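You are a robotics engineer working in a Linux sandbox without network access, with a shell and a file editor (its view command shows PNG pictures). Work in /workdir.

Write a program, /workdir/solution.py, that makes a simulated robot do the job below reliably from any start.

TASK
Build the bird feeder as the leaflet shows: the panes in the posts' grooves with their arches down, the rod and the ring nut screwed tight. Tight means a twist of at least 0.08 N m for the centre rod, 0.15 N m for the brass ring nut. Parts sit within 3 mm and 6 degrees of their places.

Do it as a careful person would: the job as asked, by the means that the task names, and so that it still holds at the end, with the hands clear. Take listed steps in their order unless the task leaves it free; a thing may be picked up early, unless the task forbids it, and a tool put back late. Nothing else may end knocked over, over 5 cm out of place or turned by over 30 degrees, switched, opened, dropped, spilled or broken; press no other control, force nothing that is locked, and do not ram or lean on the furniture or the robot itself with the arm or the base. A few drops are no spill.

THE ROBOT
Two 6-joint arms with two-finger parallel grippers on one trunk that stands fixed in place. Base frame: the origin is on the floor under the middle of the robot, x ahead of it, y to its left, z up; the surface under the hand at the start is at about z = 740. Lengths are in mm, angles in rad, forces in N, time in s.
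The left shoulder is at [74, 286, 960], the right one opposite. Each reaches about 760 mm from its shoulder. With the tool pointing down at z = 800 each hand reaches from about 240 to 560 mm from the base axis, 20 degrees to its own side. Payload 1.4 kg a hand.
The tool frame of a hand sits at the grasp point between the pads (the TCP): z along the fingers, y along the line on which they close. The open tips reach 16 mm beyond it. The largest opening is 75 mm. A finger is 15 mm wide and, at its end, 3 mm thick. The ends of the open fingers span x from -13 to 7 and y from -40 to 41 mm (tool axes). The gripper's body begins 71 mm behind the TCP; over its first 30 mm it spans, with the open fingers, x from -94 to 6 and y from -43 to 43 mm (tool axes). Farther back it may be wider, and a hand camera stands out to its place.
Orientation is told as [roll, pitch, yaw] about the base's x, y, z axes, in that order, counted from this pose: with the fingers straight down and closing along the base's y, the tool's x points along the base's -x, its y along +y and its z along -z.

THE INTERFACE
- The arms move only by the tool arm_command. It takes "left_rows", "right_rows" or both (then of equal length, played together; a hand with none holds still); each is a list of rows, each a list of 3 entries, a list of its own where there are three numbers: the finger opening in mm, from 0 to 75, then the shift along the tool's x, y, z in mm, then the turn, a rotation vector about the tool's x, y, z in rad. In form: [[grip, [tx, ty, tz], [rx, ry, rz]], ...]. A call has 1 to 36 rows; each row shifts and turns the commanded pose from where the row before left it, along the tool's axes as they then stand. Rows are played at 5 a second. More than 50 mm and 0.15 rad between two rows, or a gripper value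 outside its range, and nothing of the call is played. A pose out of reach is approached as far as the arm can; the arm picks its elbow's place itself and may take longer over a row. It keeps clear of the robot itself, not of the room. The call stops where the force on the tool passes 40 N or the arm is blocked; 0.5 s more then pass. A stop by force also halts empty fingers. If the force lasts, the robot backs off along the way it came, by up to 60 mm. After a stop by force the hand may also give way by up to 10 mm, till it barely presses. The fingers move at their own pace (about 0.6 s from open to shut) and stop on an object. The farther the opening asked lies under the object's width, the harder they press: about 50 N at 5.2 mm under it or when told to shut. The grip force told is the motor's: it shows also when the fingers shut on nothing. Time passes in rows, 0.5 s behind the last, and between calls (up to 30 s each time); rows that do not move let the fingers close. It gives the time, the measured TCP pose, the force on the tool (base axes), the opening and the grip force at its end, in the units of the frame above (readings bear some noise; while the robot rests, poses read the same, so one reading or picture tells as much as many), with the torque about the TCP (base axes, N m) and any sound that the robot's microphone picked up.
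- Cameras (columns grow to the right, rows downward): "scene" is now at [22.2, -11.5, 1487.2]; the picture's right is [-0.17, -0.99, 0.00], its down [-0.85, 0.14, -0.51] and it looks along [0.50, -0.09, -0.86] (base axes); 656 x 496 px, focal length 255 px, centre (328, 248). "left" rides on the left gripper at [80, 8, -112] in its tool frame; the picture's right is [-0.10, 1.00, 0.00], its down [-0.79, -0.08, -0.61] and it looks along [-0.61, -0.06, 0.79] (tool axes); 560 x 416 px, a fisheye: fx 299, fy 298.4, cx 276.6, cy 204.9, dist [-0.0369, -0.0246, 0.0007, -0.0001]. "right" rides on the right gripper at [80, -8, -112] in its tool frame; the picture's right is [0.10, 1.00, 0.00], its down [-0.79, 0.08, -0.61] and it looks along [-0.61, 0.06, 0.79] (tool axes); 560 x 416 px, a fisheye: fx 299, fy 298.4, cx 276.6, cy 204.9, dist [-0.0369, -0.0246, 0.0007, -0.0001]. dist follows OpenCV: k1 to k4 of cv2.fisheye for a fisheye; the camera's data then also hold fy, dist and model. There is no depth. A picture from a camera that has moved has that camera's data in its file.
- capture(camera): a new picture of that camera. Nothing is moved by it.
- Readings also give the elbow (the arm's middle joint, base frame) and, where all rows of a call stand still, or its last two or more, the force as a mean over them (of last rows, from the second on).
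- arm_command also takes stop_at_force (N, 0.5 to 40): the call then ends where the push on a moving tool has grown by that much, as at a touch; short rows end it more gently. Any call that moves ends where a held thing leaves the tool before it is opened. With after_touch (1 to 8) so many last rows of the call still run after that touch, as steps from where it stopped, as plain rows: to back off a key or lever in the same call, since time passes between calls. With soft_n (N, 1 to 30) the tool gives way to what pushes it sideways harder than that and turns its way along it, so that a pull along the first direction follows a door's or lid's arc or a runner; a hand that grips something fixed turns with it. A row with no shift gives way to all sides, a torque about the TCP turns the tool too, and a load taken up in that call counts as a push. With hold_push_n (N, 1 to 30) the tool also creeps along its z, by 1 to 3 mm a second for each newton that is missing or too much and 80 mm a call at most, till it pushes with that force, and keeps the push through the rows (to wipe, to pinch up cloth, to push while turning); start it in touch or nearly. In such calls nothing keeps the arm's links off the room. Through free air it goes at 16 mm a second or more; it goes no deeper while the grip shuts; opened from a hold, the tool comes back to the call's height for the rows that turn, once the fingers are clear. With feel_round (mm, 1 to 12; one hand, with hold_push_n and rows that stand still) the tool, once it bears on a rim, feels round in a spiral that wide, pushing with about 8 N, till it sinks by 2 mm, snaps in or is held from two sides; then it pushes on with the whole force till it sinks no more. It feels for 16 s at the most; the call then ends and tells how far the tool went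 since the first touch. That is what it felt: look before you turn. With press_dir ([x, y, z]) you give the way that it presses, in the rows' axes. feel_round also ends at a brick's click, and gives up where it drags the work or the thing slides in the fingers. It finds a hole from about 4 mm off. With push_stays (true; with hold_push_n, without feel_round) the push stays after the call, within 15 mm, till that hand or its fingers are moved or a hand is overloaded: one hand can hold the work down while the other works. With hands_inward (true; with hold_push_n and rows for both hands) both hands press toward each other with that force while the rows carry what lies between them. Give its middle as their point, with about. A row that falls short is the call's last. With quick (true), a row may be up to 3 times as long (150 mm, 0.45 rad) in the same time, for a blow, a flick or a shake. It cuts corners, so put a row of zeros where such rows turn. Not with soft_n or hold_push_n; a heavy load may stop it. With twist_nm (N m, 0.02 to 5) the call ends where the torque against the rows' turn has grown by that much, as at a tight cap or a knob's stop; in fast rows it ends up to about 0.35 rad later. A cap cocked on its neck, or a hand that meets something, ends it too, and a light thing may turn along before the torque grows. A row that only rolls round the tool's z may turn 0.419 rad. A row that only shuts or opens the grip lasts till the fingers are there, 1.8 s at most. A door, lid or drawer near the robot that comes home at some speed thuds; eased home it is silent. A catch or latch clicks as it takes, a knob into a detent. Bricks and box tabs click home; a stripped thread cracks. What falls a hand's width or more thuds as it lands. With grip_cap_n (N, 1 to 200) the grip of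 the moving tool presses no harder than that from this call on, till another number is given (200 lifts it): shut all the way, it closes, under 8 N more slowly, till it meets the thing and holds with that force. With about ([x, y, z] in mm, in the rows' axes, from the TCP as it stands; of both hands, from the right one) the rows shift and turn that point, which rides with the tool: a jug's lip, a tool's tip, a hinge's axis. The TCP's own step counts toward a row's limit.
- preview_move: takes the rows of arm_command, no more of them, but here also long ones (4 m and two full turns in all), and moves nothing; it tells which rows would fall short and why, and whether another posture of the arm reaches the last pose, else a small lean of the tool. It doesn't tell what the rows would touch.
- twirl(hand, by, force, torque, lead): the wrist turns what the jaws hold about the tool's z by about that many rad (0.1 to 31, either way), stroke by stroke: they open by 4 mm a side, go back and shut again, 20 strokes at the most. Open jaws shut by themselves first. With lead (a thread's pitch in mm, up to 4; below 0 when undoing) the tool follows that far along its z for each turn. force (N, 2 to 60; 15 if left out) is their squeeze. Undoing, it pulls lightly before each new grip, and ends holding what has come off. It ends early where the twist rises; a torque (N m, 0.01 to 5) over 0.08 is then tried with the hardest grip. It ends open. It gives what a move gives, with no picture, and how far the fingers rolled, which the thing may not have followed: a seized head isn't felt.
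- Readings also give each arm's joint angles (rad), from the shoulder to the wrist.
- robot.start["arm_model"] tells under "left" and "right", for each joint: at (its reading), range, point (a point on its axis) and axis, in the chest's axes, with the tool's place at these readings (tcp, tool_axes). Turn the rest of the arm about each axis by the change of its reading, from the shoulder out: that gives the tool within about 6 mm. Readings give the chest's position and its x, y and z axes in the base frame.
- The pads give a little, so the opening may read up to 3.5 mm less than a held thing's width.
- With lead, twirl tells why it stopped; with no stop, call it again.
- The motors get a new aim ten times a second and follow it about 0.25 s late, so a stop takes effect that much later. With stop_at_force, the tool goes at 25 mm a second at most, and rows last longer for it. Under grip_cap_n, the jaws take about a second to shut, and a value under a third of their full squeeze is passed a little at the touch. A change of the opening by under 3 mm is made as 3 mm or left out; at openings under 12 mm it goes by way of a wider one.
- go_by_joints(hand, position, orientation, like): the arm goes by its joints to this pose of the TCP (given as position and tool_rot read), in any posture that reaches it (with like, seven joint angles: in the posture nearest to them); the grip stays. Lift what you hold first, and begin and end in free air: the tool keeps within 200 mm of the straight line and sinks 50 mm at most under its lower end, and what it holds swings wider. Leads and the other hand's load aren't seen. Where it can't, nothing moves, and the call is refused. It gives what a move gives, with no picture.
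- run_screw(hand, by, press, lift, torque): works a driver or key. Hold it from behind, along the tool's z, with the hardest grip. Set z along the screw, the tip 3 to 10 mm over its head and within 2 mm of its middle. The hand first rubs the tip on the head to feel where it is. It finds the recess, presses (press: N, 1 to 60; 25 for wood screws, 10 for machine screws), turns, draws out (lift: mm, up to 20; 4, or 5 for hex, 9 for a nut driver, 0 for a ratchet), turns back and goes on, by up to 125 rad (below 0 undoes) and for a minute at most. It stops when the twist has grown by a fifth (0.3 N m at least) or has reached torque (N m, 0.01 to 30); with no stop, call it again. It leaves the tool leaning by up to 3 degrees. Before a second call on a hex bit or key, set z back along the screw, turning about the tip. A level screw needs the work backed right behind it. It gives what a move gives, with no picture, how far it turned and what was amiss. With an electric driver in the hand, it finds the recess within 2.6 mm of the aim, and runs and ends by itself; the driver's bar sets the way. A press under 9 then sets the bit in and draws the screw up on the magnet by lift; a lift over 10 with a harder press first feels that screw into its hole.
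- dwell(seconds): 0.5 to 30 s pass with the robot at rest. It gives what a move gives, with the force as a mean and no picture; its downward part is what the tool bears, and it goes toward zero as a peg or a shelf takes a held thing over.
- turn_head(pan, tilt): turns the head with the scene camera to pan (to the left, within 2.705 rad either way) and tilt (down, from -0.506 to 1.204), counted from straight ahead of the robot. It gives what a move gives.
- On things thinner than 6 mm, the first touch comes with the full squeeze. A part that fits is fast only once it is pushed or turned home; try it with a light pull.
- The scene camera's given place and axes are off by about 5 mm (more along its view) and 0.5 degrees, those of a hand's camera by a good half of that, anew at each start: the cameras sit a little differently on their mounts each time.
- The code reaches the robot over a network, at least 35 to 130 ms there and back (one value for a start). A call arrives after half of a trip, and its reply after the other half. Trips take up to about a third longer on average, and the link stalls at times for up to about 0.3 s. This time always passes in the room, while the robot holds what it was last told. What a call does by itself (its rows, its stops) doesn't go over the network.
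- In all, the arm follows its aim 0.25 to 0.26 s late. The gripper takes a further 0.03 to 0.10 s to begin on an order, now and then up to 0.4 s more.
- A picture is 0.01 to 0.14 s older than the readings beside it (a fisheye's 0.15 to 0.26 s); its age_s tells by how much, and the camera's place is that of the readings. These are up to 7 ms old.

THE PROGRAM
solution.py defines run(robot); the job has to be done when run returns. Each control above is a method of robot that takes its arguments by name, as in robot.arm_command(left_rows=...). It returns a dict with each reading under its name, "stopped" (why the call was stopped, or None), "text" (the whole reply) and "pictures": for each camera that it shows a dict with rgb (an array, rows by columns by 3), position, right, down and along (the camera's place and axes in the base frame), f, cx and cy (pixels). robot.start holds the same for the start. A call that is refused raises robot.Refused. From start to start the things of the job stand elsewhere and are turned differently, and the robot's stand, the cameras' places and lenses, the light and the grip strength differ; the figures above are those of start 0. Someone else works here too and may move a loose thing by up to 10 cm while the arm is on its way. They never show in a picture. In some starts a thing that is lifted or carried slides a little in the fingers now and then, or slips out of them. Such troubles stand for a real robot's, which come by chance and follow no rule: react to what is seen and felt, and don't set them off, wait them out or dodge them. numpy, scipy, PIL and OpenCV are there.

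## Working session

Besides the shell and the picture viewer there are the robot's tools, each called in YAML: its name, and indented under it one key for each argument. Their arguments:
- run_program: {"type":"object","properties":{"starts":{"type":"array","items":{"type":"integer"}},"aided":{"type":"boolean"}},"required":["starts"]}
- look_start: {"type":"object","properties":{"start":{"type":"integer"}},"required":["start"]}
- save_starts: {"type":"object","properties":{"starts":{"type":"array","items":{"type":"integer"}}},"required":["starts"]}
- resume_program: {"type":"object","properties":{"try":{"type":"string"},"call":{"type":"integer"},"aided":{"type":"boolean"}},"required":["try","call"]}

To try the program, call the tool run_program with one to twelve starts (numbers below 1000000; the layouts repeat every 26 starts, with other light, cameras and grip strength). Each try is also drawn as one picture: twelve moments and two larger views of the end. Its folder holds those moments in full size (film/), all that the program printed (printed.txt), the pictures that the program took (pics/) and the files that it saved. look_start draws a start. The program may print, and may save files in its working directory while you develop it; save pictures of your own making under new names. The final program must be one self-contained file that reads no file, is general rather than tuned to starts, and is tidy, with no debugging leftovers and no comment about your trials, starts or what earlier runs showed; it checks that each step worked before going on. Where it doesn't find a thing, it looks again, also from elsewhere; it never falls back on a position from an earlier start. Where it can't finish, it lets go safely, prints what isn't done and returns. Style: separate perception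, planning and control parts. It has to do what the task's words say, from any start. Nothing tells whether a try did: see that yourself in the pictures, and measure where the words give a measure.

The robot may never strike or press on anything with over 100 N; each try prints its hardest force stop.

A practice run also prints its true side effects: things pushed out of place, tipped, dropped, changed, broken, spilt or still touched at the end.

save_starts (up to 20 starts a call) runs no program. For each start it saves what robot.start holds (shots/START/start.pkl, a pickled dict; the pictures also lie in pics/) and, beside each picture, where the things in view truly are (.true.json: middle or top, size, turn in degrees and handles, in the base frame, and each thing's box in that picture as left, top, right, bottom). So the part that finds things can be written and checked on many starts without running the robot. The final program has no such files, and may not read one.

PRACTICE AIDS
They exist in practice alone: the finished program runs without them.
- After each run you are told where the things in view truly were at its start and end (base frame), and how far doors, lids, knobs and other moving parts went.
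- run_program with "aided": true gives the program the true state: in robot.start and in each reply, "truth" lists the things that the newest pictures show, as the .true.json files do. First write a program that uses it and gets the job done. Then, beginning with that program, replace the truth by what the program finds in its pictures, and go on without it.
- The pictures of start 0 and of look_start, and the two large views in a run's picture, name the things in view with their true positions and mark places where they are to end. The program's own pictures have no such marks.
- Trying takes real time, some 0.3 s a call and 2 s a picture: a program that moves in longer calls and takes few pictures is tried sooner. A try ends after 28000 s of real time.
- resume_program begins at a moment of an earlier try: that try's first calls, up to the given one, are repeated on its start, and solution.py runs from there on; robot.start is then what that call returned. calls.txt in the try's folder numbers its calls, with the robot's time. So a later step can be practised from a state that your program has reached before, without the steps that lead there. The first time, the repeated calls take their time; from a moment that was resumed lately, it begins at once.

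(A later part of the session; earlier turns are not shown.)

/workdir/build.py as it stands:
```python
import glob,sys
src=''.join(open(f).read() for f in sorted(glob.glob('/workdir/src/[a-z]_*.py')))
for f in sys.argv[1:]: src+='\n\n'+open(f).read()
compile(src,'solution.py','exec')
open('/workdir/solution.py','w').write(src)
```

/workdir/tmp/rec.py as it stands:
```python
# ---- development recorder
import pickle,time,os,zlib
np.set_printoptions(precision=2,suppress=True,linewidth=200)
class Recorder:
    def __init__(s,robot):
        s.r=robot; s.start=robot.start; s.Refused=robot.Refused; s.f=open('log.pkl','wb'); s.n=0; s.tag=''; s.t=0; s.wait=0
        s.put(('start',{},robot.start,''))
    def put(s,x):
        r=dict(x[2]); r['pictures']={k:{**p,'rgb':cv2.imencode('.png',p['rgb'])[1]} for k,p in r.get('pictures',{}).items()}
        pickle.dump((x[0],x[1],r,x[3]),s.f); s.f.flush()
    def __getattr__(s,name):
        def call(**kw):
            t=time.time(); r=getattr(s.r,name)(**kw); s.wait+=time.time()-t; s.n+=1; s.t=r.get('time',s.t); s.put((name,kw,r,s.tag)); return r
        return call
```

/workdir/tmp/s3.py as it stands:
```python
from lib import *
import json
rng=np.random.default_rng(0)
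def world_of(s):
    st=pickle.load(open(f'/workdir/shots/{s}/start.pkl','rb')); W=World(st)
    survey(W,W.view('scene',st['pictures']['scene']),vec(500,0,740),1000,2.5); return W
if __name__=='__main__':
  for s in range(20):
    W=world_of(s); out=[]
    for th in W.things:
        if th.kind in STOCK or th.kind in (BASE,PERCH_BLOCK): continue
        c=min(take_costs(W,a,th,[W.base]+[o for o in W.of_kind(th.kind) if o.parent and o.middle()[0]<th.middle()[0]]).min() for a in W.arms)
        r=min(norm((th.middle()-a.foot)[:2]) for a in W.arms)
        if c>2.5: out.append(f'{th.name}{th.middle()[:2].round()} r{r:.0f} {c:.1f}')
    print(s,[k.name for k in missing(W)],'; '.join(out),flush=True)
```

```bash
cd /workdir; cat src/p_job.py
```

```text
# ======================================================================================================================
# The job
# ======================================================================================================================

MISHAPS = (Trouble, ValueError, LookupError, ArithmeticError, TypeError, AttributeError)


class Job:
    """Builds the feeder step by step; a step that goes wrong is thought out anew from what is then known."""

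    TRIES = 11

    def __init__(self, robot):
        self.hands = Hands(robot)
        self.world, self.driver, self.rng = self.hands.world, self.hands.driver, self.hands.rng
        self.misfits, self.put_off = 0, collections.Counter()

    def insist(self, action, *arguments):
        for _ in range(self.TRIES - 1):
            try:
                return action(*arguments)
            except MISHAPS as trouble:
                print("Trying again:", trouble)
        return action(*arguments)

    def begin(self):
        """Finds the things, and each arm's errors by looking at the base."""
        world = self.world
        if world.sides is None:
            world.zones = [Node(pose(), None, zone_shape((200, -1000, TABLE), (1400, 1000, 900)), "zone")]
        if not self.hands.search([BASE]):
            raise Trouble("the base is not to be found")
        for arm in world.arms:
            seen = [world.base in marks or rediscover(world, view, world.base)
                    for view, marks in self.hands.look_round(arm, world.base, (280, 240, 170, 170))]
            if sum(seen) < 2:
                raise Trouble("the %s hand's camera doesn't make out the base" % arm.name)
        if missing(world):
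            self.hands.search(WANTED)

    def make_sure(self, thing):
        if thing.astray:
            return self.hands.find(thing)
        if self.world.unsure(thing) > 4:
            hold = plan_take(self.world, thing, [], self.rng)
            self.hands.find(thing, hold and hold.arm)
        if thing.kind is NUT:  # From one side, its two ends look alike.
            self.hands.track_down(thing)

    def empty_hands(self):
        for arm in self.world.arms:
            if arm.held:
                self.hands.put_down(arm, plan_spot(self.world, arm, swept_room(self.world.base.t[None]), self.rng))

    def lift_out(self, thing):
        hold = height_of(thing) > 5 and plan_rough_take(self.world, thing, self.rng)
        if hold:
            self.hands.take(hold, thing)
            self.empty_hands()
            thing.astray = True
        return bool(hold)

    def draw_out(self, thing):
        arm = nearer_arm(self.world, thing.middle())
        cost, start, way = plan_draw(self.world, arm, thing, self.rng)
        if np.isfinite(cost) and not thing.parent:
            self.hands.draw(arm, thing, start, way)
        return thing.astray

    def rake_out(self, thing):
        world, plan = self.world, height_of(thing) > 5 and plan_stick(self.world, thing, self.rng)
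        if plan:
            self.make_sure(plan[0])
            plan = plan_stick(world, thing, self.rng)
        if plan:
            stick, hold = plan
            self.hands.take(hold, stick)
            cost, start, way = plan_rake(world, Hold(hold.arm, inv(stick.t), hold.arm.gap), stick, thing, self.rng)
            if np.isfinite(cost):
                self.hands.draw(hold.arm, thing, start, way)
        return bool(plan)

    def take(self, thing, seats):
        """Takes a thing up, if it can be done so that it can go on to one of some seats; gives the arm.

        One that can't be gripped so where it lies is looked at anew if it may lean on something, and is then moved by
        one means after another: a rough hold, the fingertips, or another part as a rake.
        """
        world, means = self.world, 2 * [self.lift_out, self.draw_out, self.rake_out]
        for count in range(7):
            self.make_sure(thing)
            self.empty_hands()
            hold = plan_take(world, thing, seats, self.rng)
            if hold:
                self.hands.take(hold, thing)
                return hold.arm
            if count == 0 and thing.depth == 0 and still_room(world, [thing]).gaps(thing.shape, thing.world()[None])[0] < 3:
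                thing.astray = True
            elif not any(move(thing) for move in means[count // 2:][:3]):
                break
        self.put_off[thing] += 1
        raise Trouble("the %s is out of reach" % thing.name)

    def place_base(self):
        """Clears the way for the base and slides it to where both arms reach all of it."""
        world = self.world
        site = plan_site(world)
        for _ in range(16):
            error = offset(site, world.base.t)
            if norm(error[:2]) < 6 and abs(error[5]) < 0.07:
                return
            way = plan_slide(world, site)
            things = [arm.held for arm in world.arms if arm.held] or in_the_way(world, way)
            if things:
                arm = world.holder(things[0]) or self.take(things[0], [])
                self.hands.put_down(arm, plan_spot(world, arm, swept_room(way), self.rng))
            else:
                if world.unsure(world.base) > 5:
                    self.hands.find(world.base)
                hold, count = plan_drag(world, way)
                self.hands.drag(hold, way[:count])
                self.hands.find(world.base, hold.arm)
        raise Trouble("the base doesn't get to its place")

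    def loose(self, kind):
        """The things of a kind that are still to be built in, in the order to take them.

        One that is held comes first and one that couldn't be got at last; far ones come while others can serve as rakes.
        """
        world = self.world
        if not any(thing.seat is None for thing in world.of_kind(kind)):
            self.hands.search([kind, *(holder for holder in STOCK if STOCK[holder][0] is kind)])
        things = [thing for thing in world.of_kind(kind) if thing.seat is None]
        if not things:
            raise Trouble("no %s is to be found" % kind.name)
        things.sort(key=lambda thing: (thing.middle()[0] < 690, thing.middle()[0]))
        return sorted(things, key=lambda thing: (not world.holder(thing), self.put_off[thing]))

    def bring(self, thing, wanted):
        """Gets a thing into a hand that can put it into a seat, if it can be one of the wanted; gives its Fitter."""
        world, kind = self.world, thing.kind
        for count in range(6):
            arm = world.holder(thing) or self.take(thing, wanted)
            hold, free, over = Hold(arm, inv(thing.t), arm.gap), world.free_seats(kind), None
            for seats in (wanted, free):
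                cost, seat, goal = plan_seating(world, arm, seats)
                if np.isfinite(cost):
                    return Fitter(self.hands, arm, seat, goal)
                over = plan_hand_over(world, thing, hold, seating_options(world, world.other(arm), thing, seats), self.rng)
                if over:
                    break
            else:
                wishes = relay_options(world, arm, thing, seating_options(world, arm, thing, free))
                over = plan_hand_over(world, thing, hold, wishes, self.rng)
            if not over and (kind is PANE or count % 2):
                over = plan_hand_over(world, thing, hold, self.rng.uniform(0, 1, len(kind.grasps)), self.rng)
            if over:
                self.hands.hand_over(arm, *over[1:])
            elif kind is not PANE:
                with contextlib.suppress(Trouble):
                    self.empty_hands()
        raise Trouble("no way to the seat for the " + thing.name)

    def suspect(self):
        """Has the feeder looked over before the next step."""
        self.world.knocks.append(self.world.base.middle())

    def review(self):
        """Sees whether the parts that only stand or lie in their places are still there; others are loose again."""
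        world, due = self.world, self.due()
        kinds = (CUP, PERCH) + (POST, PANE) * (FRAME in due) + (FRAME,) * (ROOF in due)
        for thing in self.hands.inspect([thing for thing in world.of_kind(*kinds) if thing.seat is not None]):
            found = self.hands.track_down(thing)
            if thing.seat is not None and not (found and world.stays(thing)):
                print("A %s has been knocked out of its place." % thing.name)
                world.unseat(thing)
            if not found:
                world.forget(thing)
        if FRAME in self.due() and FRAME not in due:
            self.review()

    def settle(self):
        """Finds what has gone astray. What fell into a seat may stay there; what fell near the feeder may have hit it."""
        world = self.world
        for thing in [thing for thing in world.things if thing.astray]:
            if world.holder(thing):
                self.empty_hands()
            self.hands.find(thing)
            if thing.seat is not None and not world.stays(thing):
                world.unseat(thing)
            if thing.seat is None and not thing.kind.thread:
                thing.seat = next((seat for seat in world.free_seats(thing.kind) if world.sits(thing, seat)), None)
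        if any(norm((knock - world.base.middle())[:2]) < 220 for knock in world.knocks):
            self.review()
        world.knocks.clear()

    def right(self, post):
        """Sets a tipped post upright where it stands; failing that, it has to be built in anew."""
        print("A post has tipped over.")
        plan = post.misses < 4 and plan_righting(self.world, post)
        post.misses += 1
        self.suspect()
        if plan:
            self.hands.set_upright(post, *plan)
        else:
            self.world.unseat(post)

    def due(self):
        """The kinds that are still to be built in, in the leaflet's order."""
        return [kind for kind in SEATS if self.world.free_seats(kind)]

    def advance(self):
        """Builds the next thing in, or first rights a post or takes a thing away that lies in the way."""
        self.settle()
        for post in self.world.tipped()[:1]:
            return self.right(post)
        for kind in self.due()[:1]:
            things = self.loose(kind)
            strewn = litter(self.world, things[0])
            if len(strewn) > 1 or set(strewn) - set(things):
                self.take(next((thing for thing in strewn if plan_take(self.world, thing, [], self.rng)), strewn[0]), [])
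                self.empty_hands()
            else:
                self.install(sorted(things, key=lambda thing: thing not in strewn))
                if kind in (PANE, PERCH) and kind not in self.due():
                    self.suspect()

    def fit(self, fitter):
        """Lowers a thing into its seat. If that fails, the feeder or the hold on the thing may be amiss."""
        try:
            fitter.approach()
            fitter.lower()
            self.misfits = 0
        except Trouble:
            self.misfits += 1
            fitter.thing.astray |= self.misfits % 3 == 0
            if self.misfits % 2 == 0 or fitter.kind in (PANE, FRAME, ROOF):
                self.suspect()
            fitter.withdraw()
            raise

    def install(self, things):
        """Builds the first of some like things in."""
        world, thing, kind = self.world, things[0], things[0].kind
        seats, screwer = world.free_seats(kind), Screwer(self.hands, thing)
        if not (kind.thread and screwer.on_thread()):
            wanted = [plan_pairing(world, things, seats)] if len(seats) > 1 and not world.holder(thing) else seats
            fitter = self.bring(thing, wanted)
            self.fit(fitter)
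            if not kind.thread:
                return fitter.leave()
            screwer.start(fitter.place(fitter.height()))
        screwer.tighten()

    def build(self):
        self.insist(self.begin)
        self.insist(self.place_base)
        for _ in range(2 * sum(map(len, SEATS.values()))):
            if self.due():
                self.insist(self.advance)
        if self.due():
            raise Trouble("the parts don't stay in their places")

    def clear_hands(self):
        """Puts down what is still held, and takes the hands away from the work."""
        self.empty_hands()
        for arm in self.world.arms:
            self.hands.park(arm)

    def undone(self):
        return ["%d x %s" % (len(self.world.free_seats(kind)), kind.name) for kind in self.due()]


def run(robot):
    job = Job(robot)
    try:
        job.build()
    except MISHAPS as trouble:
        print("Stopped: %s. Not built in: %s." % (trouble, ", ".join(job.undone())))
    else:
        print("The bird feeder is built.")
    try:
        job.insist(job.clear_hands)
    except MISHAPS as trouble:
        print("The hands could not be taken clear:", trouble)
```

```bash
cd /workdir; sleep 170; cat /tmp/k1.txt /tmp/k2.txt | cut -c1-12 | tr '\n' ' '; cat tmp/kall.sh; ps aux | grep kin.py | head -3
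```

```text
0 OK   framL 2 OK   framL 4 OK   framL 6 OK   framL 8 OK   framL 10 OK   fram 12 OK   perc 14 OK   fram 16 OK   perc 18 OK   fram 1 OK   percR 3 OK   framL 5 OK   framL 7 OK   framL 9 OK   drag  11 OK   perc 13 OK   perc 15 OK   drag 17 OK   perc 19 OK   fram #!/bin/bash
# kall.sh starts...  (two processes)
cd /workdir/tmp; a=(); b=(); i=0; for s in "$@"; do if ((i++%2)); then b+=($s); else a+=($s); fi; done
python3 kin.py ${a[@]} > /tmp/k1.txt 2>&1 & sleep 3; python3 kin.py ${b[@]} > /tmp/k2.txt 2>&1; wait; cat /tmp/k1.txt /tmp/k2.txt | sort -n
agent     8451  0.0  0.0   4320  2664 ?        S    14:55   0:00 grep kin.py
```

```bash
cd /workdir/tmp; export OMP_NUM_THREADS=1; timeout 400 ./kall.sh 1 9 12 14 | cut -c1-260
```

```text
1 OK   percRv drag site[322. 105.  -0.] rodR coneR cupL cupL postR postR postR> postR paneR paneR paneR paneR framL percR percR> percL>(blind) percR> roofL washL nutL | sim 1108 cpu 49
9 OK   drag site[336.  -0.  90.] rodR coneR cupR cupL postR postR postR postR>> paneR paneR paneR paneR>> framL draw percR>(blind) percL percR percR>(blind) roofL washL nutL> | sim 1201 cpu 52
12 OK   percRv drag site[336.   0.  90.] rodR coneR cupL cupL postR postR postR postR>> paneR paneR paneR paneR>> framL percR rakev percR> percR percR>(blind) percL>(blind) roofL washL nutL> | sim 1223 cpu 62
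14 OK   framLv cupLv drag site[336.  80.  90.] rodR coneR cupL cupL postR postR postR postR paneR paneR paneR paneR framL draw percR> percR>(blind) percR percR> roofL washL nutL> | sim 1151 cpu 49
```

```bash
cd /workdir; python3 build.py tmp/rec.py tmp/dev.py tmp/x7.py; python3 -m py_compile solution.py && echo ok; cp -r src tmp/src_038; df -h . | tail -1; cat tmp/x7.py
```

```text
ok
/dev/vda        252G   15G   67G  19% /
def print(*a,**k):
    import builtins
    if 'file' in k: return builtins.print(*a,**k)
    s=' '.join(map(str,a)); log('SAY',s); builtins.print(s[:90])
def script(job,resumed):
    if not resumed: return job.build()
    while job.due(): job.insist(job.advance)
```

run_program:
  starts: [20,21,22,23,24,25,53,56,57,58,60,61]
  aided: false

```text
start 20: the program ran to its end; ended at 3705 s after 1744 calls; force stops 0; side effects: none; picture: runs/038_start20/film.png
truly, at the start (base frame, mm): feeder base middle [349.0, 148.0, 759.0], turned 157.0 degrees; seed cone middle [255.0, -303.0, 759.0], turned 30.0 degrees; grooved post middle [416.0, -166.0, 806.0], turned 90.0 degrees; feeder pane middle [414.0, -264.0, 793.0], turned -90.0 degrees; green perch middle [636.0, -176.0, 745.0], turned -92.0 degrees; grooved post middle [462.0, -166.0, 806.0], turned 90.0 degrees; feeder pane middle [454.0, -264.0, 793.0], turned -90.0 degrees; green perch middle [285.0, -96.0, 745.0], turned 108.0 degrees; grooved post middle [508.0, -166.0, 806.0], turned 90.0 degrees; feeder pane middle [494.0, -264.0, 793.0], turned -90.0 degrees; green perch middle [733.0, 53.0, 745.0], turned -81.0 degrees; grooved post middle [554.0, -166.0, 806.0], turned 90.0 degrees; feeder pane middle [534.0, -264.0, 793.0], turned -90.0 degrees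; green perch middle [617.0, 53.0, 745.0], turned 162.0 degrees; top frame middle [445.0, 356.0, 746.0], turned -90.0 degrees; blue water cup middle [598.0, 142.0, 757.0], turned 71.0 degrees
truly, at the end (base frame, mm): feeder base middle [317.0, 102.0, 759.0], turned 179.0 degrees; seed cone middle [316.0, 103.0, 784.0], turned -27.0 degrees; grooved post middle [273.0, 148.0, 815.0], turned -91.0 degrees; green perch middle [338.0, -251.0, 745.0], turned -75.0 degrees; feeder pane middle [362.0, 103.0, 814.0], turned -92.0 degrees; green perch middle [316.0, 20.0, 786.0], turned 180.0 degrees; grooved post middle [271.0, 58.0, 815.0], turned 0.0 degrees; feeder pane middle [272.0, 104.0, 814.0], turned -91.0 degrees; green perch middle [317.0, 185.0, 786.0], turned 179.0 degrees; grooved post middle [363.0, 147.0, 815.0], turned 179.0 degrees; feeder pane middle [318.0, 147.0, 814.0], turned -1.0 degrees; green perch middle [430.0, 102.0, 786.0], turned 89.0 degrees; top frame middle [317.0, 103.0, 871.0], turned 89.0 degrees; blue water cup middle [235.0, 103.0, 770.0], turned -37.0 degrees; blue water cup middle [398.0, 101.0, 770.0], turned 86.0 degrees; feeder roof middle [473.0, 536.0, 770.0], turned -110.0 degrees
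Trying again: no way to the seat for the perch
Trying again: no way to the seat for the perch
Trying again: no way to the seat for the perch
Trying again: no way to the seat for the perch
Trying again: no way to the seat for the perch
Trying again: no way to the seat for the perch
Trying again: no way to the seat for the perch
Trying again: the left arm stopped: stopped in row 3 (left hand): the held thing left the 
Trying again: no way to the seat for the perch
Trying again: no way to the seat for the perch
<run_path>.Trouble: no way to the seat for the perch ['1 x perch']
calls 1744 sim 3705 wait 8160 cpu 278

start 21: the program ran to its end; ended at 1879 s after 910 calls; force stops 0; side effects: none; picture: runs/038_start21/film.png
truly, at the start (base frame, mm): feeder base middle [490.0, 94.0, 759.0], turned -90.0 degrees; seed cone middle [500.0, -432.0, 759.0], turned -169.0 degrees; grooved post middle [416.0, -216.0, 806.0], turned 90.0 degrees; feeder pane middle [414.0, -314.0, 793.0], turned -90.0 degrees; green perch middle [696.0, -18.0, 745.0], turned 141.0 degrees; grooved post middle [462.0, -216.0, 806.0], turned 90.0 degrees; feeder pane middle [454.0, -314.0, 793.0], turned -90.0 degrees; green perch middle [330.0, -132.0, 745.0], turned 80.0 degrees; grooved post middle [508.0, -216.0, 806.0], turned 90.0 degrees; feeder pane middle [494.0, -314.0, 793.0], turned -90.0 degrees; green perch middle [275.0, -260.0, 745.0], turned -145.0 degrees; grooved post middle [554.0, -216.0, 806.0], turned 90.0 degrees; feeder pane middle [534.0, -314.0, 793.0], turned -90.0 degrees; green perch middle [638.0, -156.0, 745.0], turned -94.0 degrees; top frame middle [378.0, 312.0, 746.0], turned 10.0 degrees; blue water cup middle [624.0, 167.0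, 757.0], turned -15.0 degrees
truly, at the end (base frame, mm): feeder base middle [349.0, 87.0, 759.0], turned -92.0 degrees; grooved post middle [306.0, 134.0, 815.0], turned -91.0 degrees; feeder pane middle [304.0, 89.0, 814.0], turned -92.0 degrees; green perch middle [266.0, 90.0, 786.0], turned 88.0 degrees; grooved post middle [302.0, 44.0, 815.0], turned -3.0 degrees; green perch middle [345.0, -25.0, 786.0], turned 178.0 degrees; green perch middle [352.0, 200.0, 786.0], turned 178.0 degrees; blue water cup middle [346.0, 4.0, 770.0], turned 68.0 degrees; feeder roof middle [349.0, 87.0, 901.0], turned 88.0 degrees; copper washer middle [349.0, 87.0, 936.0], turned -128.0 degrees; brass ring nut middle [349.0, 87.0, 963.0], turned -55.0 degrees; blue plug middle [438.0, -768.0, 749.0], turned 90.0 degrees
calls 910 sim 1879 wait 5539 cpu 96

start 22: the program ran to its end; ended at 1854 s after 946 calls; force stops 0; side effects: none; picture: runs/038_start22/film.png
truly, at the start (base frame, mm): feeder base middle [365.0, 47.0, 759.0], turned 13.0 degrees; seed cone middle [674.0, -423.0, 759.0], turned -63.0 degrees; grooved post middle [416.0, -266.0, 806.0], turned 90.0 degrees; feeder pane middle [414.0, -364.0, 793.0], turned -90.0 degrees; green perch middle [399.0, -83.0, 745.0], turned -176.0 degrees; grooved post middle [462.0, -266.0, 806.0], turned 90.0 degrees; feeder pane middle [454.0, -364.0, 793.0], turned -90.0 degrees; green perch middle [672.0, -138.0, 745.0], turned 103.0 degrees; grooved post middle [508.0, -266.0, 806.0], turned 90.0 degrees; feeder pane middle [494.0, -364.0, 793.0], turned -90.0 degrees; green perch middle [321.0, -306.0, 745.0], turned 97.0 degrees; grooved post middle [554.0, -266.0, 806.0], turned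 90.0 degrees; feeder pane middle [534.0, -364.0, 793.0], turned -90.0 degrees; green perch middle [638.0, -307.0, 745.0], turned 67.0 degrees; top frame middle [433.0, 286.0, 746.0], turned -166.0 degrees; blue water cup middle [544.0, 161.0, 757.0], turned 19.0 degrees
truly, at the end (base frame, mm): feeder base middle [321.0, 1.0, 759.0], turned 0.0 degrees; green perch middle [320.0, 84.0, 786.0], turned 180.0 degrees; feeder pane middle [277.0, 1.0, 814.0], turned 91.0 degrees; grooved post middle [277.0, -44.0, 815.0], turned 2.0 degrees; green perch middle [322.0, -82.0, 786.0], turned -180.0 degrees; grooved post middle [276.0, 46.0, 815.0], turned -89.0 degrees; green perch middle [208.0, 0.0, 786.0], turned 90.0 degrees; blue water cup middle [240.0, 1.0, 770.0], turned 92.0 degrees; feeder roof middle [322.0, 0.0, 901.0], turned 0.0 degrees; copper washer middle [321.0, 2.0, 936.0], turned -104.0 degrees; brass ring nut middle [321.0, 1.0, 963.0], turned -72.0 degrees; press block middle [345.0, 838.0, 752.0], turned 0.0 degrees
calls 946 sim 1854 wait 5303 cpu 103

start 23: the program ran to its end; ended at 1789 s after 900 calls; force stops 0; side effects: none; picture: runs/038_start23/film.png
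truly, at the start (base frame, mm): feeder base middle [386.0, 11.0, 759.0], turned 97.0 degrees; seed cone middle [498.0, -519.0, 759.0], turned 24.0 degrees; grooved post middle [416.0, -316.0, 806.0], turned 90.0 degrees; feeder pane middle [414.0, -414.0, 793.0], turned -90.0 degrees; green perch middle [722.0, -377.0, 745.0], turned 44.0 degrees; grooved post middle [462.0, -316.0, 806.0], turned 90.0 degrees; feeder pane middle [454.0, -414.0, 793.0], turned -90.0 degrees; green perch middle [278.0, -396.0, 745.0], turned -148.0 degrees; grooved post middle [508.0, -316.0, 806.0], turned 90.0 degrees; feeder pane middle [494.0, -414.0, 793.0], turned -90.0 degrees; green perch middle [357.0, -199.0, 745.0], turned -79.0 degrees; grooved post middle [554.0, -316.0, 806.0], turned 90.0 degrees; feeder pane middle [534.0, -414.0, 793.0], turned -90.0 degrees; green perch middle [614.0, -177.0, 745.0], turned 77.0 degrees; top frame middle [391.0, 229.0, 746.0], turned 12.0 degrees; blue water cup middle [558.0, -5.0, 757.0], turned 8.0 degrees
truly, at the end (base frame, mm): feeder base middle [333.0, -3.0, 759.0], turned 90.0 degrees; feeder pane middle [289.0, -3.0, 814.0], turned 90.0 degrees; green perch middle [250.0, -4.0, 786.0], turned 90.0 degrees; grooved post middle [289.0, 42.0, 815.0], turned -90.0 degrees; green perch middle [333.0, 109.0, 786.0], turned -180.0 degrees; grooved post middle [288.0, -48.0, 815.0], turned 1.0 degrees; green perch middle [334.0, -116.0, 786.0], turned -179.0 degrees; feeder roof middle [334.0, -4.0, 901.0], turned 90.0 degrees; copper washer middle [332.0, -3.0, 936.0], turned 1.0 degrees; centre rod middle [333.0, -3.0, 858.0], turned -14.0 degrees; brass ring nut middle [333.0, -3.0, 963.0], turned -63.0 degrees; press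 block middle [345.0, 788.0, 752.0], turned 0.0 degrees; press block middle [345.0, 843.0, 752.0], turned 0.0 degrees; yellow grip middle [458.0, 768.0, 762.0], turned -90.0 degrees
Trying again: the cone wasn't seen in front of the fingers
calls 900 sim 1788 wait 5030 cpu 101

start 24: the program ran to its end; ended at 1739 s after 894 calls; force stops 0; side effects: none; picture: runs/038_start24/film.png
truly, at the start (base frame, mm): feeder base middle [347.0, 50.0, 759.0], turned 7.0 degrees; seed cone middle [746.0, -311.0, 759.0], turned -121.0 degrees; grooved post middle [416.0, -266.0, 806.0], turned 90.0 degrees; feeder pane middle [414.0, -364.0, 793.0], turned -90.0 degrees; green perch middle [421.0, -162.0, 764.0], turned -90.0 degrees; grooved post middle [462.0, -266.0, 806.0], turned 90.0 degrees; feeder pane middle [454.0, -364.0, 793.0], turned -90.0 degrees; green perch middle [357.0, -172.0, 745.0], turned -134.0 degrees; grooved post middle [508.0, -266.0, 806.0], turned 90.0 degrees; feeder pane middle [494.0, -364.0, 793.0], turned -90.0 degrees; green perch middle [321.0, -396.0, 745.0], turned 29.0 degrees; grooved post middle [554.0, -266.0, 806.0], turned 90.0 degrees; feeder pane middle [534.0, -364.0, 793.0], turned -90.0 degrees; green perch middle [336.0, -279.0, 745.0], turned -66.0 degrees; top frame middle [380.0, 238.0, 746.0], turned -4.0 degrees; blue water cup middle [616.0, 33.0, 757.0], turned -174.0 degrees
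truly, at the end (base frame, mm): feeder base middle [326.0, 1.0, 759.0], turned -1.0 degrees; grooved post middle [280.0, -43.0, 815.0], turned -1.0 degrees; feeder pane middle [282.0, 3.0, 814.0], turned 89.0 degrees; green perch middle [324.0, -82.0, 786.0], turned 179.0 degrees; grooved post middle [283.0, 47.0, 815.0], turned -91.0 degrees; green perch middle [214.0, 3.0, 786.0], turned 88.0 degrees; blue water cup middle [245.0, 2.0, 770.0], turned -80.0 degrees; feeder roof middle [326.0, 0.0, 901.0], turned -2.0 degrees; copper washer middle [326.0, 0.0, 936.0], turned 168.0 degrees; brass ring nut middle [326.0, 1.0, 963.0], turned -66.0 degrees
calls 894 sim 1738 wait 5182 cpu 93

start 25: the program ran to its end; ended at 1833 s after 913 calls; force stops 0; side effects: none; picture: runs/038_start25/film.png
truly, at the start (base frame, mm): feeder base middle [473.0, 66.0, 759.0], turned -91.0 degrees; seed cone middle [511.0, -532.0, 759.0], turned 120.0 degrees; grooved post middle [416.0, -266.0, 806.0], turned 90.0 degrees; feeder pane middle [414.0, -364.0, 793.0], turned -90.0 degrees; green perch middle [325.0, -307.0, 745.0], turned 50.0 degrees; grooved post middle [462.0, -266.0, 806.0], turned 90.0 degrees; feeder pane middle [454.0, -364.0, 793.0], turned -90.0 degrees; green perch middle [256.0, -54.0, 745.0], turned 119.0 degrees; grooved post middle [508.0, -266.0, 806.0], turned 90.0 degrees; feeder pane middle [494.0, -364.0, 793.0], turned -90.0 degrees; green perch middle [696.0, -43.0, 745.0], turned -150.0 degrees; grooved post middle [554.0, -266.0, 806.0], turned 90.0 degrees; feeder pane middle [534.0, -364.0, 793.0], turned -90.0 degrees; green perch middle [648.0, -257.0, 745.0], turned -101.0 degrees; top frame middle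 [431.0, 273.0, 746.0], turned -1.0 degrees; blue water cup middle [299.0, 96.0, 757.0], turned -6.0 degrees
truly, at the end (base frame, mm): feeder base middle [338.0, 37.0, 759.0], turned -90.0 degrees; feeder pane middle [294.0, 38.0, 814.0], turned 90.0 degrees; green perch middle [337.0, -76.0, 786.0], turned 180.0 degrees; grooved post middle [294.0, 82.0, 815.0], turned -91.0 degrees; green perch middle [339.0, 149.0, 786.0], turned 179.0 degrees; grooved post middle [293.0, -8.0, 815.0], turned 0.0 degrees; green perch middle [255.0, 37.0, 786.0], turned -90.0 degrees; blue water cup middle [337.0, -46.0, 770.0], turned -41.0 degrees; feeder roof middle [339.0, 36.0, 901.0], turned 89.0 degrees; copper washer middle [339.0, 37.0, 936.0], turned 133.0 degrees; brass ring nut middle [338.0, 37.0, 963.0], turned -165.0 degrees; press block middle [345.0, 838.0, 752.0], turned 0.0 degrees
Trying again: the right arm stopped: out of reach
Trying again: the perch wasn't seen in front of the fingers
calls 913 sim 1833 wait 5246 cpu 110

start 53: the program ran to its end; ended at 1842 s after 925 calls; force stops 0; side effects: none; picture: runs/038_start53/film.png
truly, at the start (base frame, mm): feeder base middle [413.0, 183.0, 759.0], turned 0.0 degrees; seed cone middle [665.0, -224.0, 759.0], turned -14.0 degrees; grooved post middle [416.0, -166.0, 806.0], turned 90.0 degrees; feeder pane middle [414.0, -264.0, 793.0], turned -90.0 degrees; green perch middle [305.0, -29.0, 745.0], turned -133.0 degrees; grooved post middle [462.0, -166.0, 806.0], turned 90.0 degrees; feeder pane middle [454.0, -264.0, 793.0], turned -90.0 degrees; green perch middle [671.0, -7.0, 745.0], turned 70.0 degrees; grooved post middle [508.0, -166.0, 806.0], turned 90.0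 degrees; feeder pane middle [494.0, -264.0, 793.0], turned -90.0 degrees; green perch middle [657.0, 110.0, 745.0], turned -16.0 degrees; grooved post middle [554.0, -166.0, 806.0], turned 90.0 degrees; feeder pane middle [534.0, -264.0, 793.0], turned -90.0 degrees; green perch middle [344.0, -161.0, 745.0], turned 71.0 degrees; top frame middle [354.0, 378.0, 746.0], turned 70.0 degrees; blue water cup middle [676.0, 174.0, 757.0], turned -79.0 degrees
truly, at the end (base frame, mm): feeder base middle [332.0, 101.0, 759.0], turned -1.0 degrees; feeder pane middle [287.0, 102.0, 814.0], turned -90.0 degrees; green perch middle [330.0, 18.0, 786.0], turned 180.0 degrees; green perch middle [219.0, 102.0, 786.0], turned 90.0 degrees; blue water cup middle [250.0, 102.0, 770.0], turned -14.0 degrees; feeder roof middle [331.0, 101.0, 901.0], turned 89.0 degrees; copper washer middle [332.0, 102.0, 936.0], turned -113.0 degrees; brass ring nut middle [332.0, 101.0, 963.0], turned -52.0 degrees; blue plug middle [438.0, -718.0, 749.0], turned 90.0 degrees
Trying again: the cup wasn't seen in front of the fingers
calls 925 sim 1842 wait 5263 cpu 98

start 56: the program ran to its end; ended at 2377 s after 1179 calls; force stops 0; side effects: none; picture: runs/038_start56/film.png
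truly, at the start (base frame, mm): feeder base middle [490.0, -56.0, 759.0], turned -90.0 degrees; seed cone middle [732.0, -456.0, 759.0], turned 72.0 degrees; grooved post middle [416.0, -366.0, 806.0], turned 90.0 degrees; feeder pane middle [414.0, -464.0, 793.0], turned -90.0 degrees; green perch middle [243.0, -334.0, 745.0], turned 130.0 degrees; grooved post middle [462.0, -366.0, 806.0], turned 90.0 degrees; feeder pane middle [454.0, -464.0, 793.0], turned -90.0 degrees; green perch middle [747.0, -164.0, 745.0], turned 95.0 degrees; grooved post middle [508.0, -366.0, 806.0], turned 90.0 degrees; feeder pane middle [494.0, -464.0, 793.0], turned -90.0 degrees; green perch middle [678.0, -127.0, 745.0], turned -41.0 degrees; grooved post middle [554.0, -366.0, 806.0], turned 90.0 degrees; feeder pane middle [534.0, -464.0, 793.0], turned -90.0 degrees; green perch middle [333.0, -150.0, 745.0], turned -60.0 degrees; top frame middle [388.0, 156.0, 746.0], turned -79.0 degrees; blue water cup middle [608.0, 212.0, 757.0], turned -39.0 degrees
truly, at the end (base frame, mm): feeder base middle [335.0, -5.0, 759.0], turned -89.0 degrees; feeder pane middle [290.0, -5.0, 814.0], turned 91.0 degrees; green perch middle [336.0, -118.0, 786.0], turned -180.0 degrees; grooved post middle [290.0, 39.0, 815.0], turned -91.0 degrees; grooved post middle [290.0, -51.0, 815.0], turned 1.0 degrees; green perch middle [333.0, 107.0, 786.0], turned 0.0 degrees; green perch middle [252.0, -6.0, 786.0], turned 90.0 degrees; blue water cup middle [334.0, 77.0, 770.0], turned -154.0 degrees; blue water cup middle [335.0, -87.0, 770.0], turned -120.0 degrees; feeder roof middle [335.0, -6.0, 901.0], turned 90.0 degrees; copper washer middle [334.0, -6.0, 936.0], turned 144.0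 degrees; centre rod middle [335.0, -5.0, 858.0], turned 2.0 degrees; brass ring nut middle [335.0, -5.0, 963.0], turned -168.0 degrees; press block middle [345.0, 738.0, 752.0], turned 0.0 degrees; press block middle [345.0, 793.0, 752.0], turned 0.0 degrees; yellow grip middle [458.0, 718.0, 762.0], turned -90.0 degrees
Trying again: the frame wasn't seen in front of the fingers
Trying again: the left arm stopped: stopped in row 1 (right hand): the held thing left the
Trying again: the fingers shut to 0 mm on the nut
calls 1179 sim 2377 wait 7059 cpu 144

start 57: the program ran to its end; ended at 1973 s after 1033 calls; force stops 0; side effects: none; picture: runs/038_start57/film.png
truly, at the start (base frame, mm): feeder base middle [506.0, 40.0, 759.0], turned -90.0 degrees; seed cone middle [590.0, -469.0, 759.0], turned 40.0 degrees; grooved post middle [416.0, -266.0, 806.0], turned 90.0 degrees; feeder pane middle [414.0, -364.0, 793.0], turned -90.0 degrees; green perch middle [679.0, 44.0, 745.0], turned -109.0 degrees; grooved post middle [462.0, -266.0, 806.0], turned 90.0 degrees; feeder pane middle [454.0, -364.0, 793.0], turned -90.0 degrees; green perch middle [292.0, -356.0, 745.0], turned -36.0 degrees; grooved post middle [508.0, -266.0, 806.0], turned 90.0 degrees; feeder pane middle [494.0, -364.0, 793.0], turned -90.0 degrees; green perch middle [687.0, -278.0, 745.0], turned -50.0 degrees; grooved post middle [554.0, -266.0, 806.0], turned 90.0 degrees; feeder pane middle [534.0, -364.0, 793.0], turned -90.0 degrees; green perch middle [277.0, -140.0, 745.0], turned 4.0 degrees; top frame middle [327.0, 256.0, 746.0], turned -28.0 degrees; blue water cup middle [476.0, 295.0, 757.0], turned 99.0 degrees
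truly, at the end (base frame, mm): feeder base middle [344.0, 30.0, 759.0], turned -89.0 degrees; feeder pane middle [299.0, 30.0, 814.0], turned 91.0 degrees; grooved post middle [299.0, -16.0, 815.0], turned 1.0 degrees; green perch middle [345.0, -83.0, 786.0], turned 0.0 degrees; grooved post middle [298.0, 75.0, 815.0], turned -89.0 degrees; green perch middle [343.0, 143.0, 786.0], turned 0.0 degrees; green perch middle [261.0, 29.0, 786.0], turned -89.0 degrees; blue water cup middle [345.0, -52.0, 770.0], turned 71.0 degrees; feeder roof middle [344.0, 29.0, 901.0], turned 180.0 degrees; copper washer middle [343.0, 30.0, 936.0], turned 50.0 degrees; brass ring nut middle [344.0, 30.0, 963.0], turned -83.0 degrees; press block middle [345.0, 838.0, 752.0], turned 0.0 degrees
Trying again: the cone sticks on its way down
calls 1033 sim 1973 wait 6181 cpu 113

start 58: the program ran to its end; ended at 3676 s after 1812 calls; force stops 0; side effects: none; picture: runs/038_start58/film.png
truly, at the start (base frame, mm): feeder base middle [493.0, 31.0, 759.0], turned 154.0 degrees; seed cone middle [626.0, -489.0, 759.0], turned 82.0 degrees; grooved post middle [416.0, -266.0, 806.0], turned 90.0 degrees; feeder pane middle [414.0, -364.0, 793.0], turned -90.0 degrees; green perch middle [722.0, -244.0, 745.0], turned 14.0 degrees; grooved post middle [462.0, -266.0, 806.0], turned 90.0 degrees; feeder pane middle [454.0, -364.0, 793.0], turned -90.0 degrees; green perch middle [290.0, -347.0, 745.0], turned -143.0 degrees; grooved post middle [508.0, -266.0, 806.0], turned 90.0 degrees; feeder pane middle [494.0, -364.0, 793.0], turned -90.0 degrees; green perch middle [229.0, -143.0, 745.0], turned 143.0 degrees; grooved post middle [554.0, -266.0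, 806.0], turned 90.0 degrees; feeder pane middle [534.0, -364.0, 793.0], turned -90.0 degrees; green perch middle [724.0, -169.0, 745.0], turned -125.0 degrees; top frame middle [252.0, 158.0, 746.0], turned -23.0 degrees; blue water cup middle [437.0, 302.0, 757.0], turned -110.0 degrees
truly, at the end (base frame, mm): feeder base middle [319.0, -1.0, 759.0], turned 179.0 degrees; seed cone middle [319.0, 0.0, 784.0], turned 175.0 degrees; grooved post middle [363.0, -47.0, 815.0], turned 89.0 degrees; feeder pane middle [320.0, 45.0, 814.0], turned 0.0 degrees; green perch middle [433.0, -2.0, 786.0], turned 89.0 degrees; grooved post middle [274.0, -45.0, 815.0], turned -2.0 degrees; feeder pane middle [319.0, -45.0, 814.0], turned -1.0 degrees; green perch middle [331.0, -220.0, 745.0], turned -96.0 degrees; grooved post middle [276.0, 45.0, 815.0], turned -91.0 degrees; feeder pane middle [364.0, -1.0, 814.0], turned 89.0 degrees; green perch middle [318.0, -84.0, 786.0], turned 179.0 degrees; grooved post middle [365.0, 44.0, 815.0], turned 179.0 degrees; feeder pane middle [276.0, 1.0, 814.0], turned 89.0 degrees; green perch middle [321.0, 82.0, 786.0], turned 180.0 degrees; top frame middle [320.0, 0.0, 871.0], turned -1.0 degrees; blue water cup middle [401.0, -2.0, 770.0], turned -134.0 degrees
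Trying again: the cup sticks on its way down
Trying again: no way to the seat for the cup
Trying again: no way to the seat for the perch
Trying again: no way to the seat for the perch
Trying again: no way to the seat for the perch
Trying again: no way to the seat for the perch
Trying again: no way to the seat for the perch
Trying again: no way to the seat for the perch
Trying again: the right arm stopped: stopped in row 6 (right hand): the held thing left th
Trying again: no way to the seat for the perch
Trying again: no way to the seat for the perch
Trying again: the right arm stopped: stopped in row 32 (right hand): the held thing left t
<run_path>.Trouble: no way to the seat for the perch ['1 x perch']
calls 1812 sim 3676 wait 8380 cpu 291

start 60: the program ran to its end; ended at 1809 s after 924 calls; force stops 0; side effects: none; picture: runs/038_start60/film.png
truly, at the start (base frame, mm): feeder base middle [431.0, -68.0, 759.0], turned -174.0 degrees; seed cone middle [316.0, -578.0, 759.0], turned 11.0 degrees; grooved post middle [416.0, -366.0, 806.0], turned 90.0 degrees; feeder pane middle [414.0, -464.0, 793.0], turned -90.0 degrees; green perch middle [421.0, -262.0, 764.0], turned -90.0 degrees; grooved post middle [462.0, -366.0, 806.0], turned 90.0 degrees; feeder pane middle [454.0, -464.0, 793.0], turned -90.0 degrees; green perch middle [324.0, -437.0, 745.0], turned 32.0 degrees; grooved post middle [508.0, -366.0, 806.0], turned 90.0 degrees; feeder pane middle [494.0, -464.0, 793.0], turned -90.0 degrees; green perch middle [650.0, -188.0, 745.0], turned 35.0 degrees; grooved post middle [554.0, -366.0, 806.0], turned 90.0 degrees; feeder pane middle [534.0, -464.0, 793.0], turned -90.0 degrees; green perch middle [342.0, -283.0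, 745.0], turned 105.0 degrees; top frame middle [463.0, 133.0, 746.0], turned -75.0 degrees; blue water cup middle [570.0, 254.0, 757.0], turned 99.0 degrees
truly, at the end (base frame, mm): feeder base middle [332.0, 0.0, 759.0], turned -179.0 degrees; green perch middle [219.0, -1.0, 786.0], turned 91.0 degrees; grooved post middle [287.0, 45.0, 815.0], turned -89.0 degrees; grooved post middle [288.0, -45.0, 815.0], turned 0.0 degrees; feeder pane middle [288.0, 1.0, 814.0], turned 90.0 degrees; green perch middle [333.0, -82.0, 786.0], turned -180.0 degrees; blue water cup middle [250.0, -1.0, 770.0], turned -134.0 degrees; feeder roof middle [333.0, 0.0, 901.0], turned -1.0 degrees; copper washer middle [332.0, 0.0, 936.0], turned -174.0 degrees; brass ring nut middle [332.0, 0.0, 963.0], turned 105.0 degrees; press block middle [345.0, 738.0, 752.0], turned 0.0 degrees; press block middle [345.0, 793.0, 752.0], turned 0.0 degrees; yellow grip middle [458.0, 718.0, 762.0], turned -90.0 degrees; yellow grip middle [458.0, 773.0, 762.0], turned -90.0 degrees
calls 924 sim 1809 wait 5196 cpu 98

start 61: the program ran to its end; ended at 1768 s after 902 calls; force stops 0; side effects: none; picture: runs/038_start61/film.png
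truly, at the start (base frame, mm): feeder base middle [407.0, 35.0, 759.0], turned 90.0 degrees; seed cone middle [319.0, -409.0, 759.0], turned -35.0 degrees; grooved post middle [466.0, -266.0, 806.0], turned 90.0 degrees; feeder pane middle [464.0, -364.0, 793.0], turned -90.0 degrees; green perch middle [344.0, -193.0, 745.0], turned -179.0 degrees; grooved post middle [512.0, -266.0, 806.0], turned 90.0 degrees; feeder pane middle [504.0, -364.0, 793.0], turned -90.0 degrees; green perch middle [348.0, -295.0, 745.0], turned -137.0 degrees; grooved post middle [558.0, -266.0, 806.0], turned 90.0 degrees; feeder pane middle [544.0, -364.0, 793.0], turned -90.0 degrees; green perch middle [619.0, 34.0, 745.0], turned -93.0 degrees; grooved post middle [604.0, -266.0, 806.0], turned 90.0 degrees; feeder pane middle [584.0, -364.0, 793.0], turned -90.0 degrees; green perch middle [732.0, -122.0, 745.0], turned -43.0 degrees; top frame middle [495.0, 256.0, 746.0], turned -90.0 degrees; blue water cup middle [303.0, 197.0, 757.0], turned -11.0 degrees
truly, at the end (base frame, mm): feeder base middle [334.0, 5.0, 759.0], turned 91.0 degrees; green perch middle [332.0, 118.0, 786.0], turned 1.0 degrees; grooved post middle [290.0, -41.0, 815.0], turned 0.0 degrees; green perch middle [336.0, -108.0, 786.0], turned -179.0 degrees; grooved post middle [287.0, 50.0, 815.0], turned -89.0 degrees; feeder pane middle [289.0, 6.0, 814.0], turned 92.0 degrees; green perch middle [251.0, 3.0, 786.0], turned -89.0 degrees; blue water cup middle [336.0, -77.0, 770.0], turned -57.0 degrees; blue water cup middle [332.0, 87.0, 770.0], turned 36.0 degrees; feeder roof middle [334.0, 4.0, 901.0], turned 1.0 degrees; copper washer middle [334.0, 4.0, 936.0], turned -83.0 degrees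; brass ring nut middle [334.0, 5.0, 963.0], turned -65.0 degrees
calls 902 sim 1768 wait 5314 cpu 98
```

```bash
cd /workdir/tmp; grep -n "SAY" ../runs/038_start20/dev.txt | head -20; grep -n "SAY" ../runs/038_start58/dev.txt | head; cat lg.sh; cat f3.py | head -40
```

```text
1972: 923 1894.0  SAY Trying again: no way to the seat for the perch
2096:1006 2075.3  SAY Trying again: no way to the seat for the perch
2219:1090 2255.9  SAY Trying again: no way to the seat for the perch
2360:1174 2443.7  SAY Trying again: no way to the seat for the perch
2486:1260 2639.2  SAY Trying again: no way to the seat for the perch
2594:1322 2779.7  SAY Trying again: no way to the seat for the perch
2730:1418 2995.5  SAY Trying again: no way to the seat for the perch
2790:1460 3088.4  SAY Trying again: the left arm stopped: stopped in row 3 (left hand): the held thing left the tool; the commanded pose is now the measured one
2937:1561 3293.1  SAY Trying again: no way to the seat for the perch
3080:1654 3497.6  SAY Trying again: no way to the seat for the perch
3257:1738 3680.0  SAY <run_path>.Trouble: no way to the seat for the perch ['1 x perch']
3264:1744 3704.6  SAY calls 1744 sim 3705 wait 8160 cpu 278
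393: 251  528.6  SAY Trying again: the cup sticks on its way down
472: 310  661.2  SAY Trying again: no way to the seat for the cup
1986: 890 1771.4  SAY Trying again: no way to the seat for the perch
2133: 975 1948.2  SAY Trying again: no way to the seat for the perch
2253:1060 2122.9  SAY Trying again: no way to the seat for the perch
2379:1154 2312.7  SAY Trying again: no way to the seat for the perch
2524:1238 2496.6  SAY Trying again: no way to the seat for the perch
2660:1322 2671.6  SAY Trying again: no way to the seat for the perch
2779:1398 2831.2  SAY Trying again: the right arm stopped: stopped in row 6 (right hand): the held thing left the tool; the commanded pose is now the measured one
3013:1512 3056.6  SAY Trying again: no way to the seat for the perch
#!/bin/bash
# lg.sh RUN FROM TO [extra exclude]
awk -v a=$2 -v b=$3 '$1+0>=a && $1+0<=b' /workdir/runs/$1/dev.txt | grep -v "fit \(post rack\|pane rack\|perch block\|rod block\)\|glide off" | grep -v "${4:-XXXX}" | sed -E 's/^ *([0-9]+) +[0-9.]+ +/\1 /; s/ +/ /g; s/\[ /[/g; s/\.( |\])/\1/g' | cut -c1-120
import sys,re,glob,collections
for d in sorted(sum([glob.glob(f'../runs/{a}*/dev.txt') for a in sys.argv[1:]],[])):
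    L=open(d).read().split('\n'); i=0
    while i<len(L):
        m=re.search(r' inspect \((.*)\)',L[i])
        if m:
            names=m.group(1).split(','); j=i+1; rows=[]
            while j<len(L) and 'INSPECT' not in L[j] and 'track_down' not in L[j] and 'SAY' not in L[j] and re.search(r'fit|READY',L[j]): j+=1
            by=collections.defaultdict(list)
            for l in L[i+1:j]:
                f=re.search(r'^ *(\d+) .* fit (\w+) \w n(\d+) sh([\d.]+)/([\d.]+) su(\d+)',l)
                if f and f.group(2) in names: by[int(f.group(1))].append((f.group(2),int(f.group(3)),float(f.group(4)),int(f.group(6))))
            print(d.split('/')[2],L[i][:5],L[j][12:].strip()[:60])
            if '-v' in sys.argv:
                for n,r in by.items(): print('   ',n,' '.join(f'{a[:2]}{c}:{int(s*100)}' for a,c,s,u in r))
        i+=1
```

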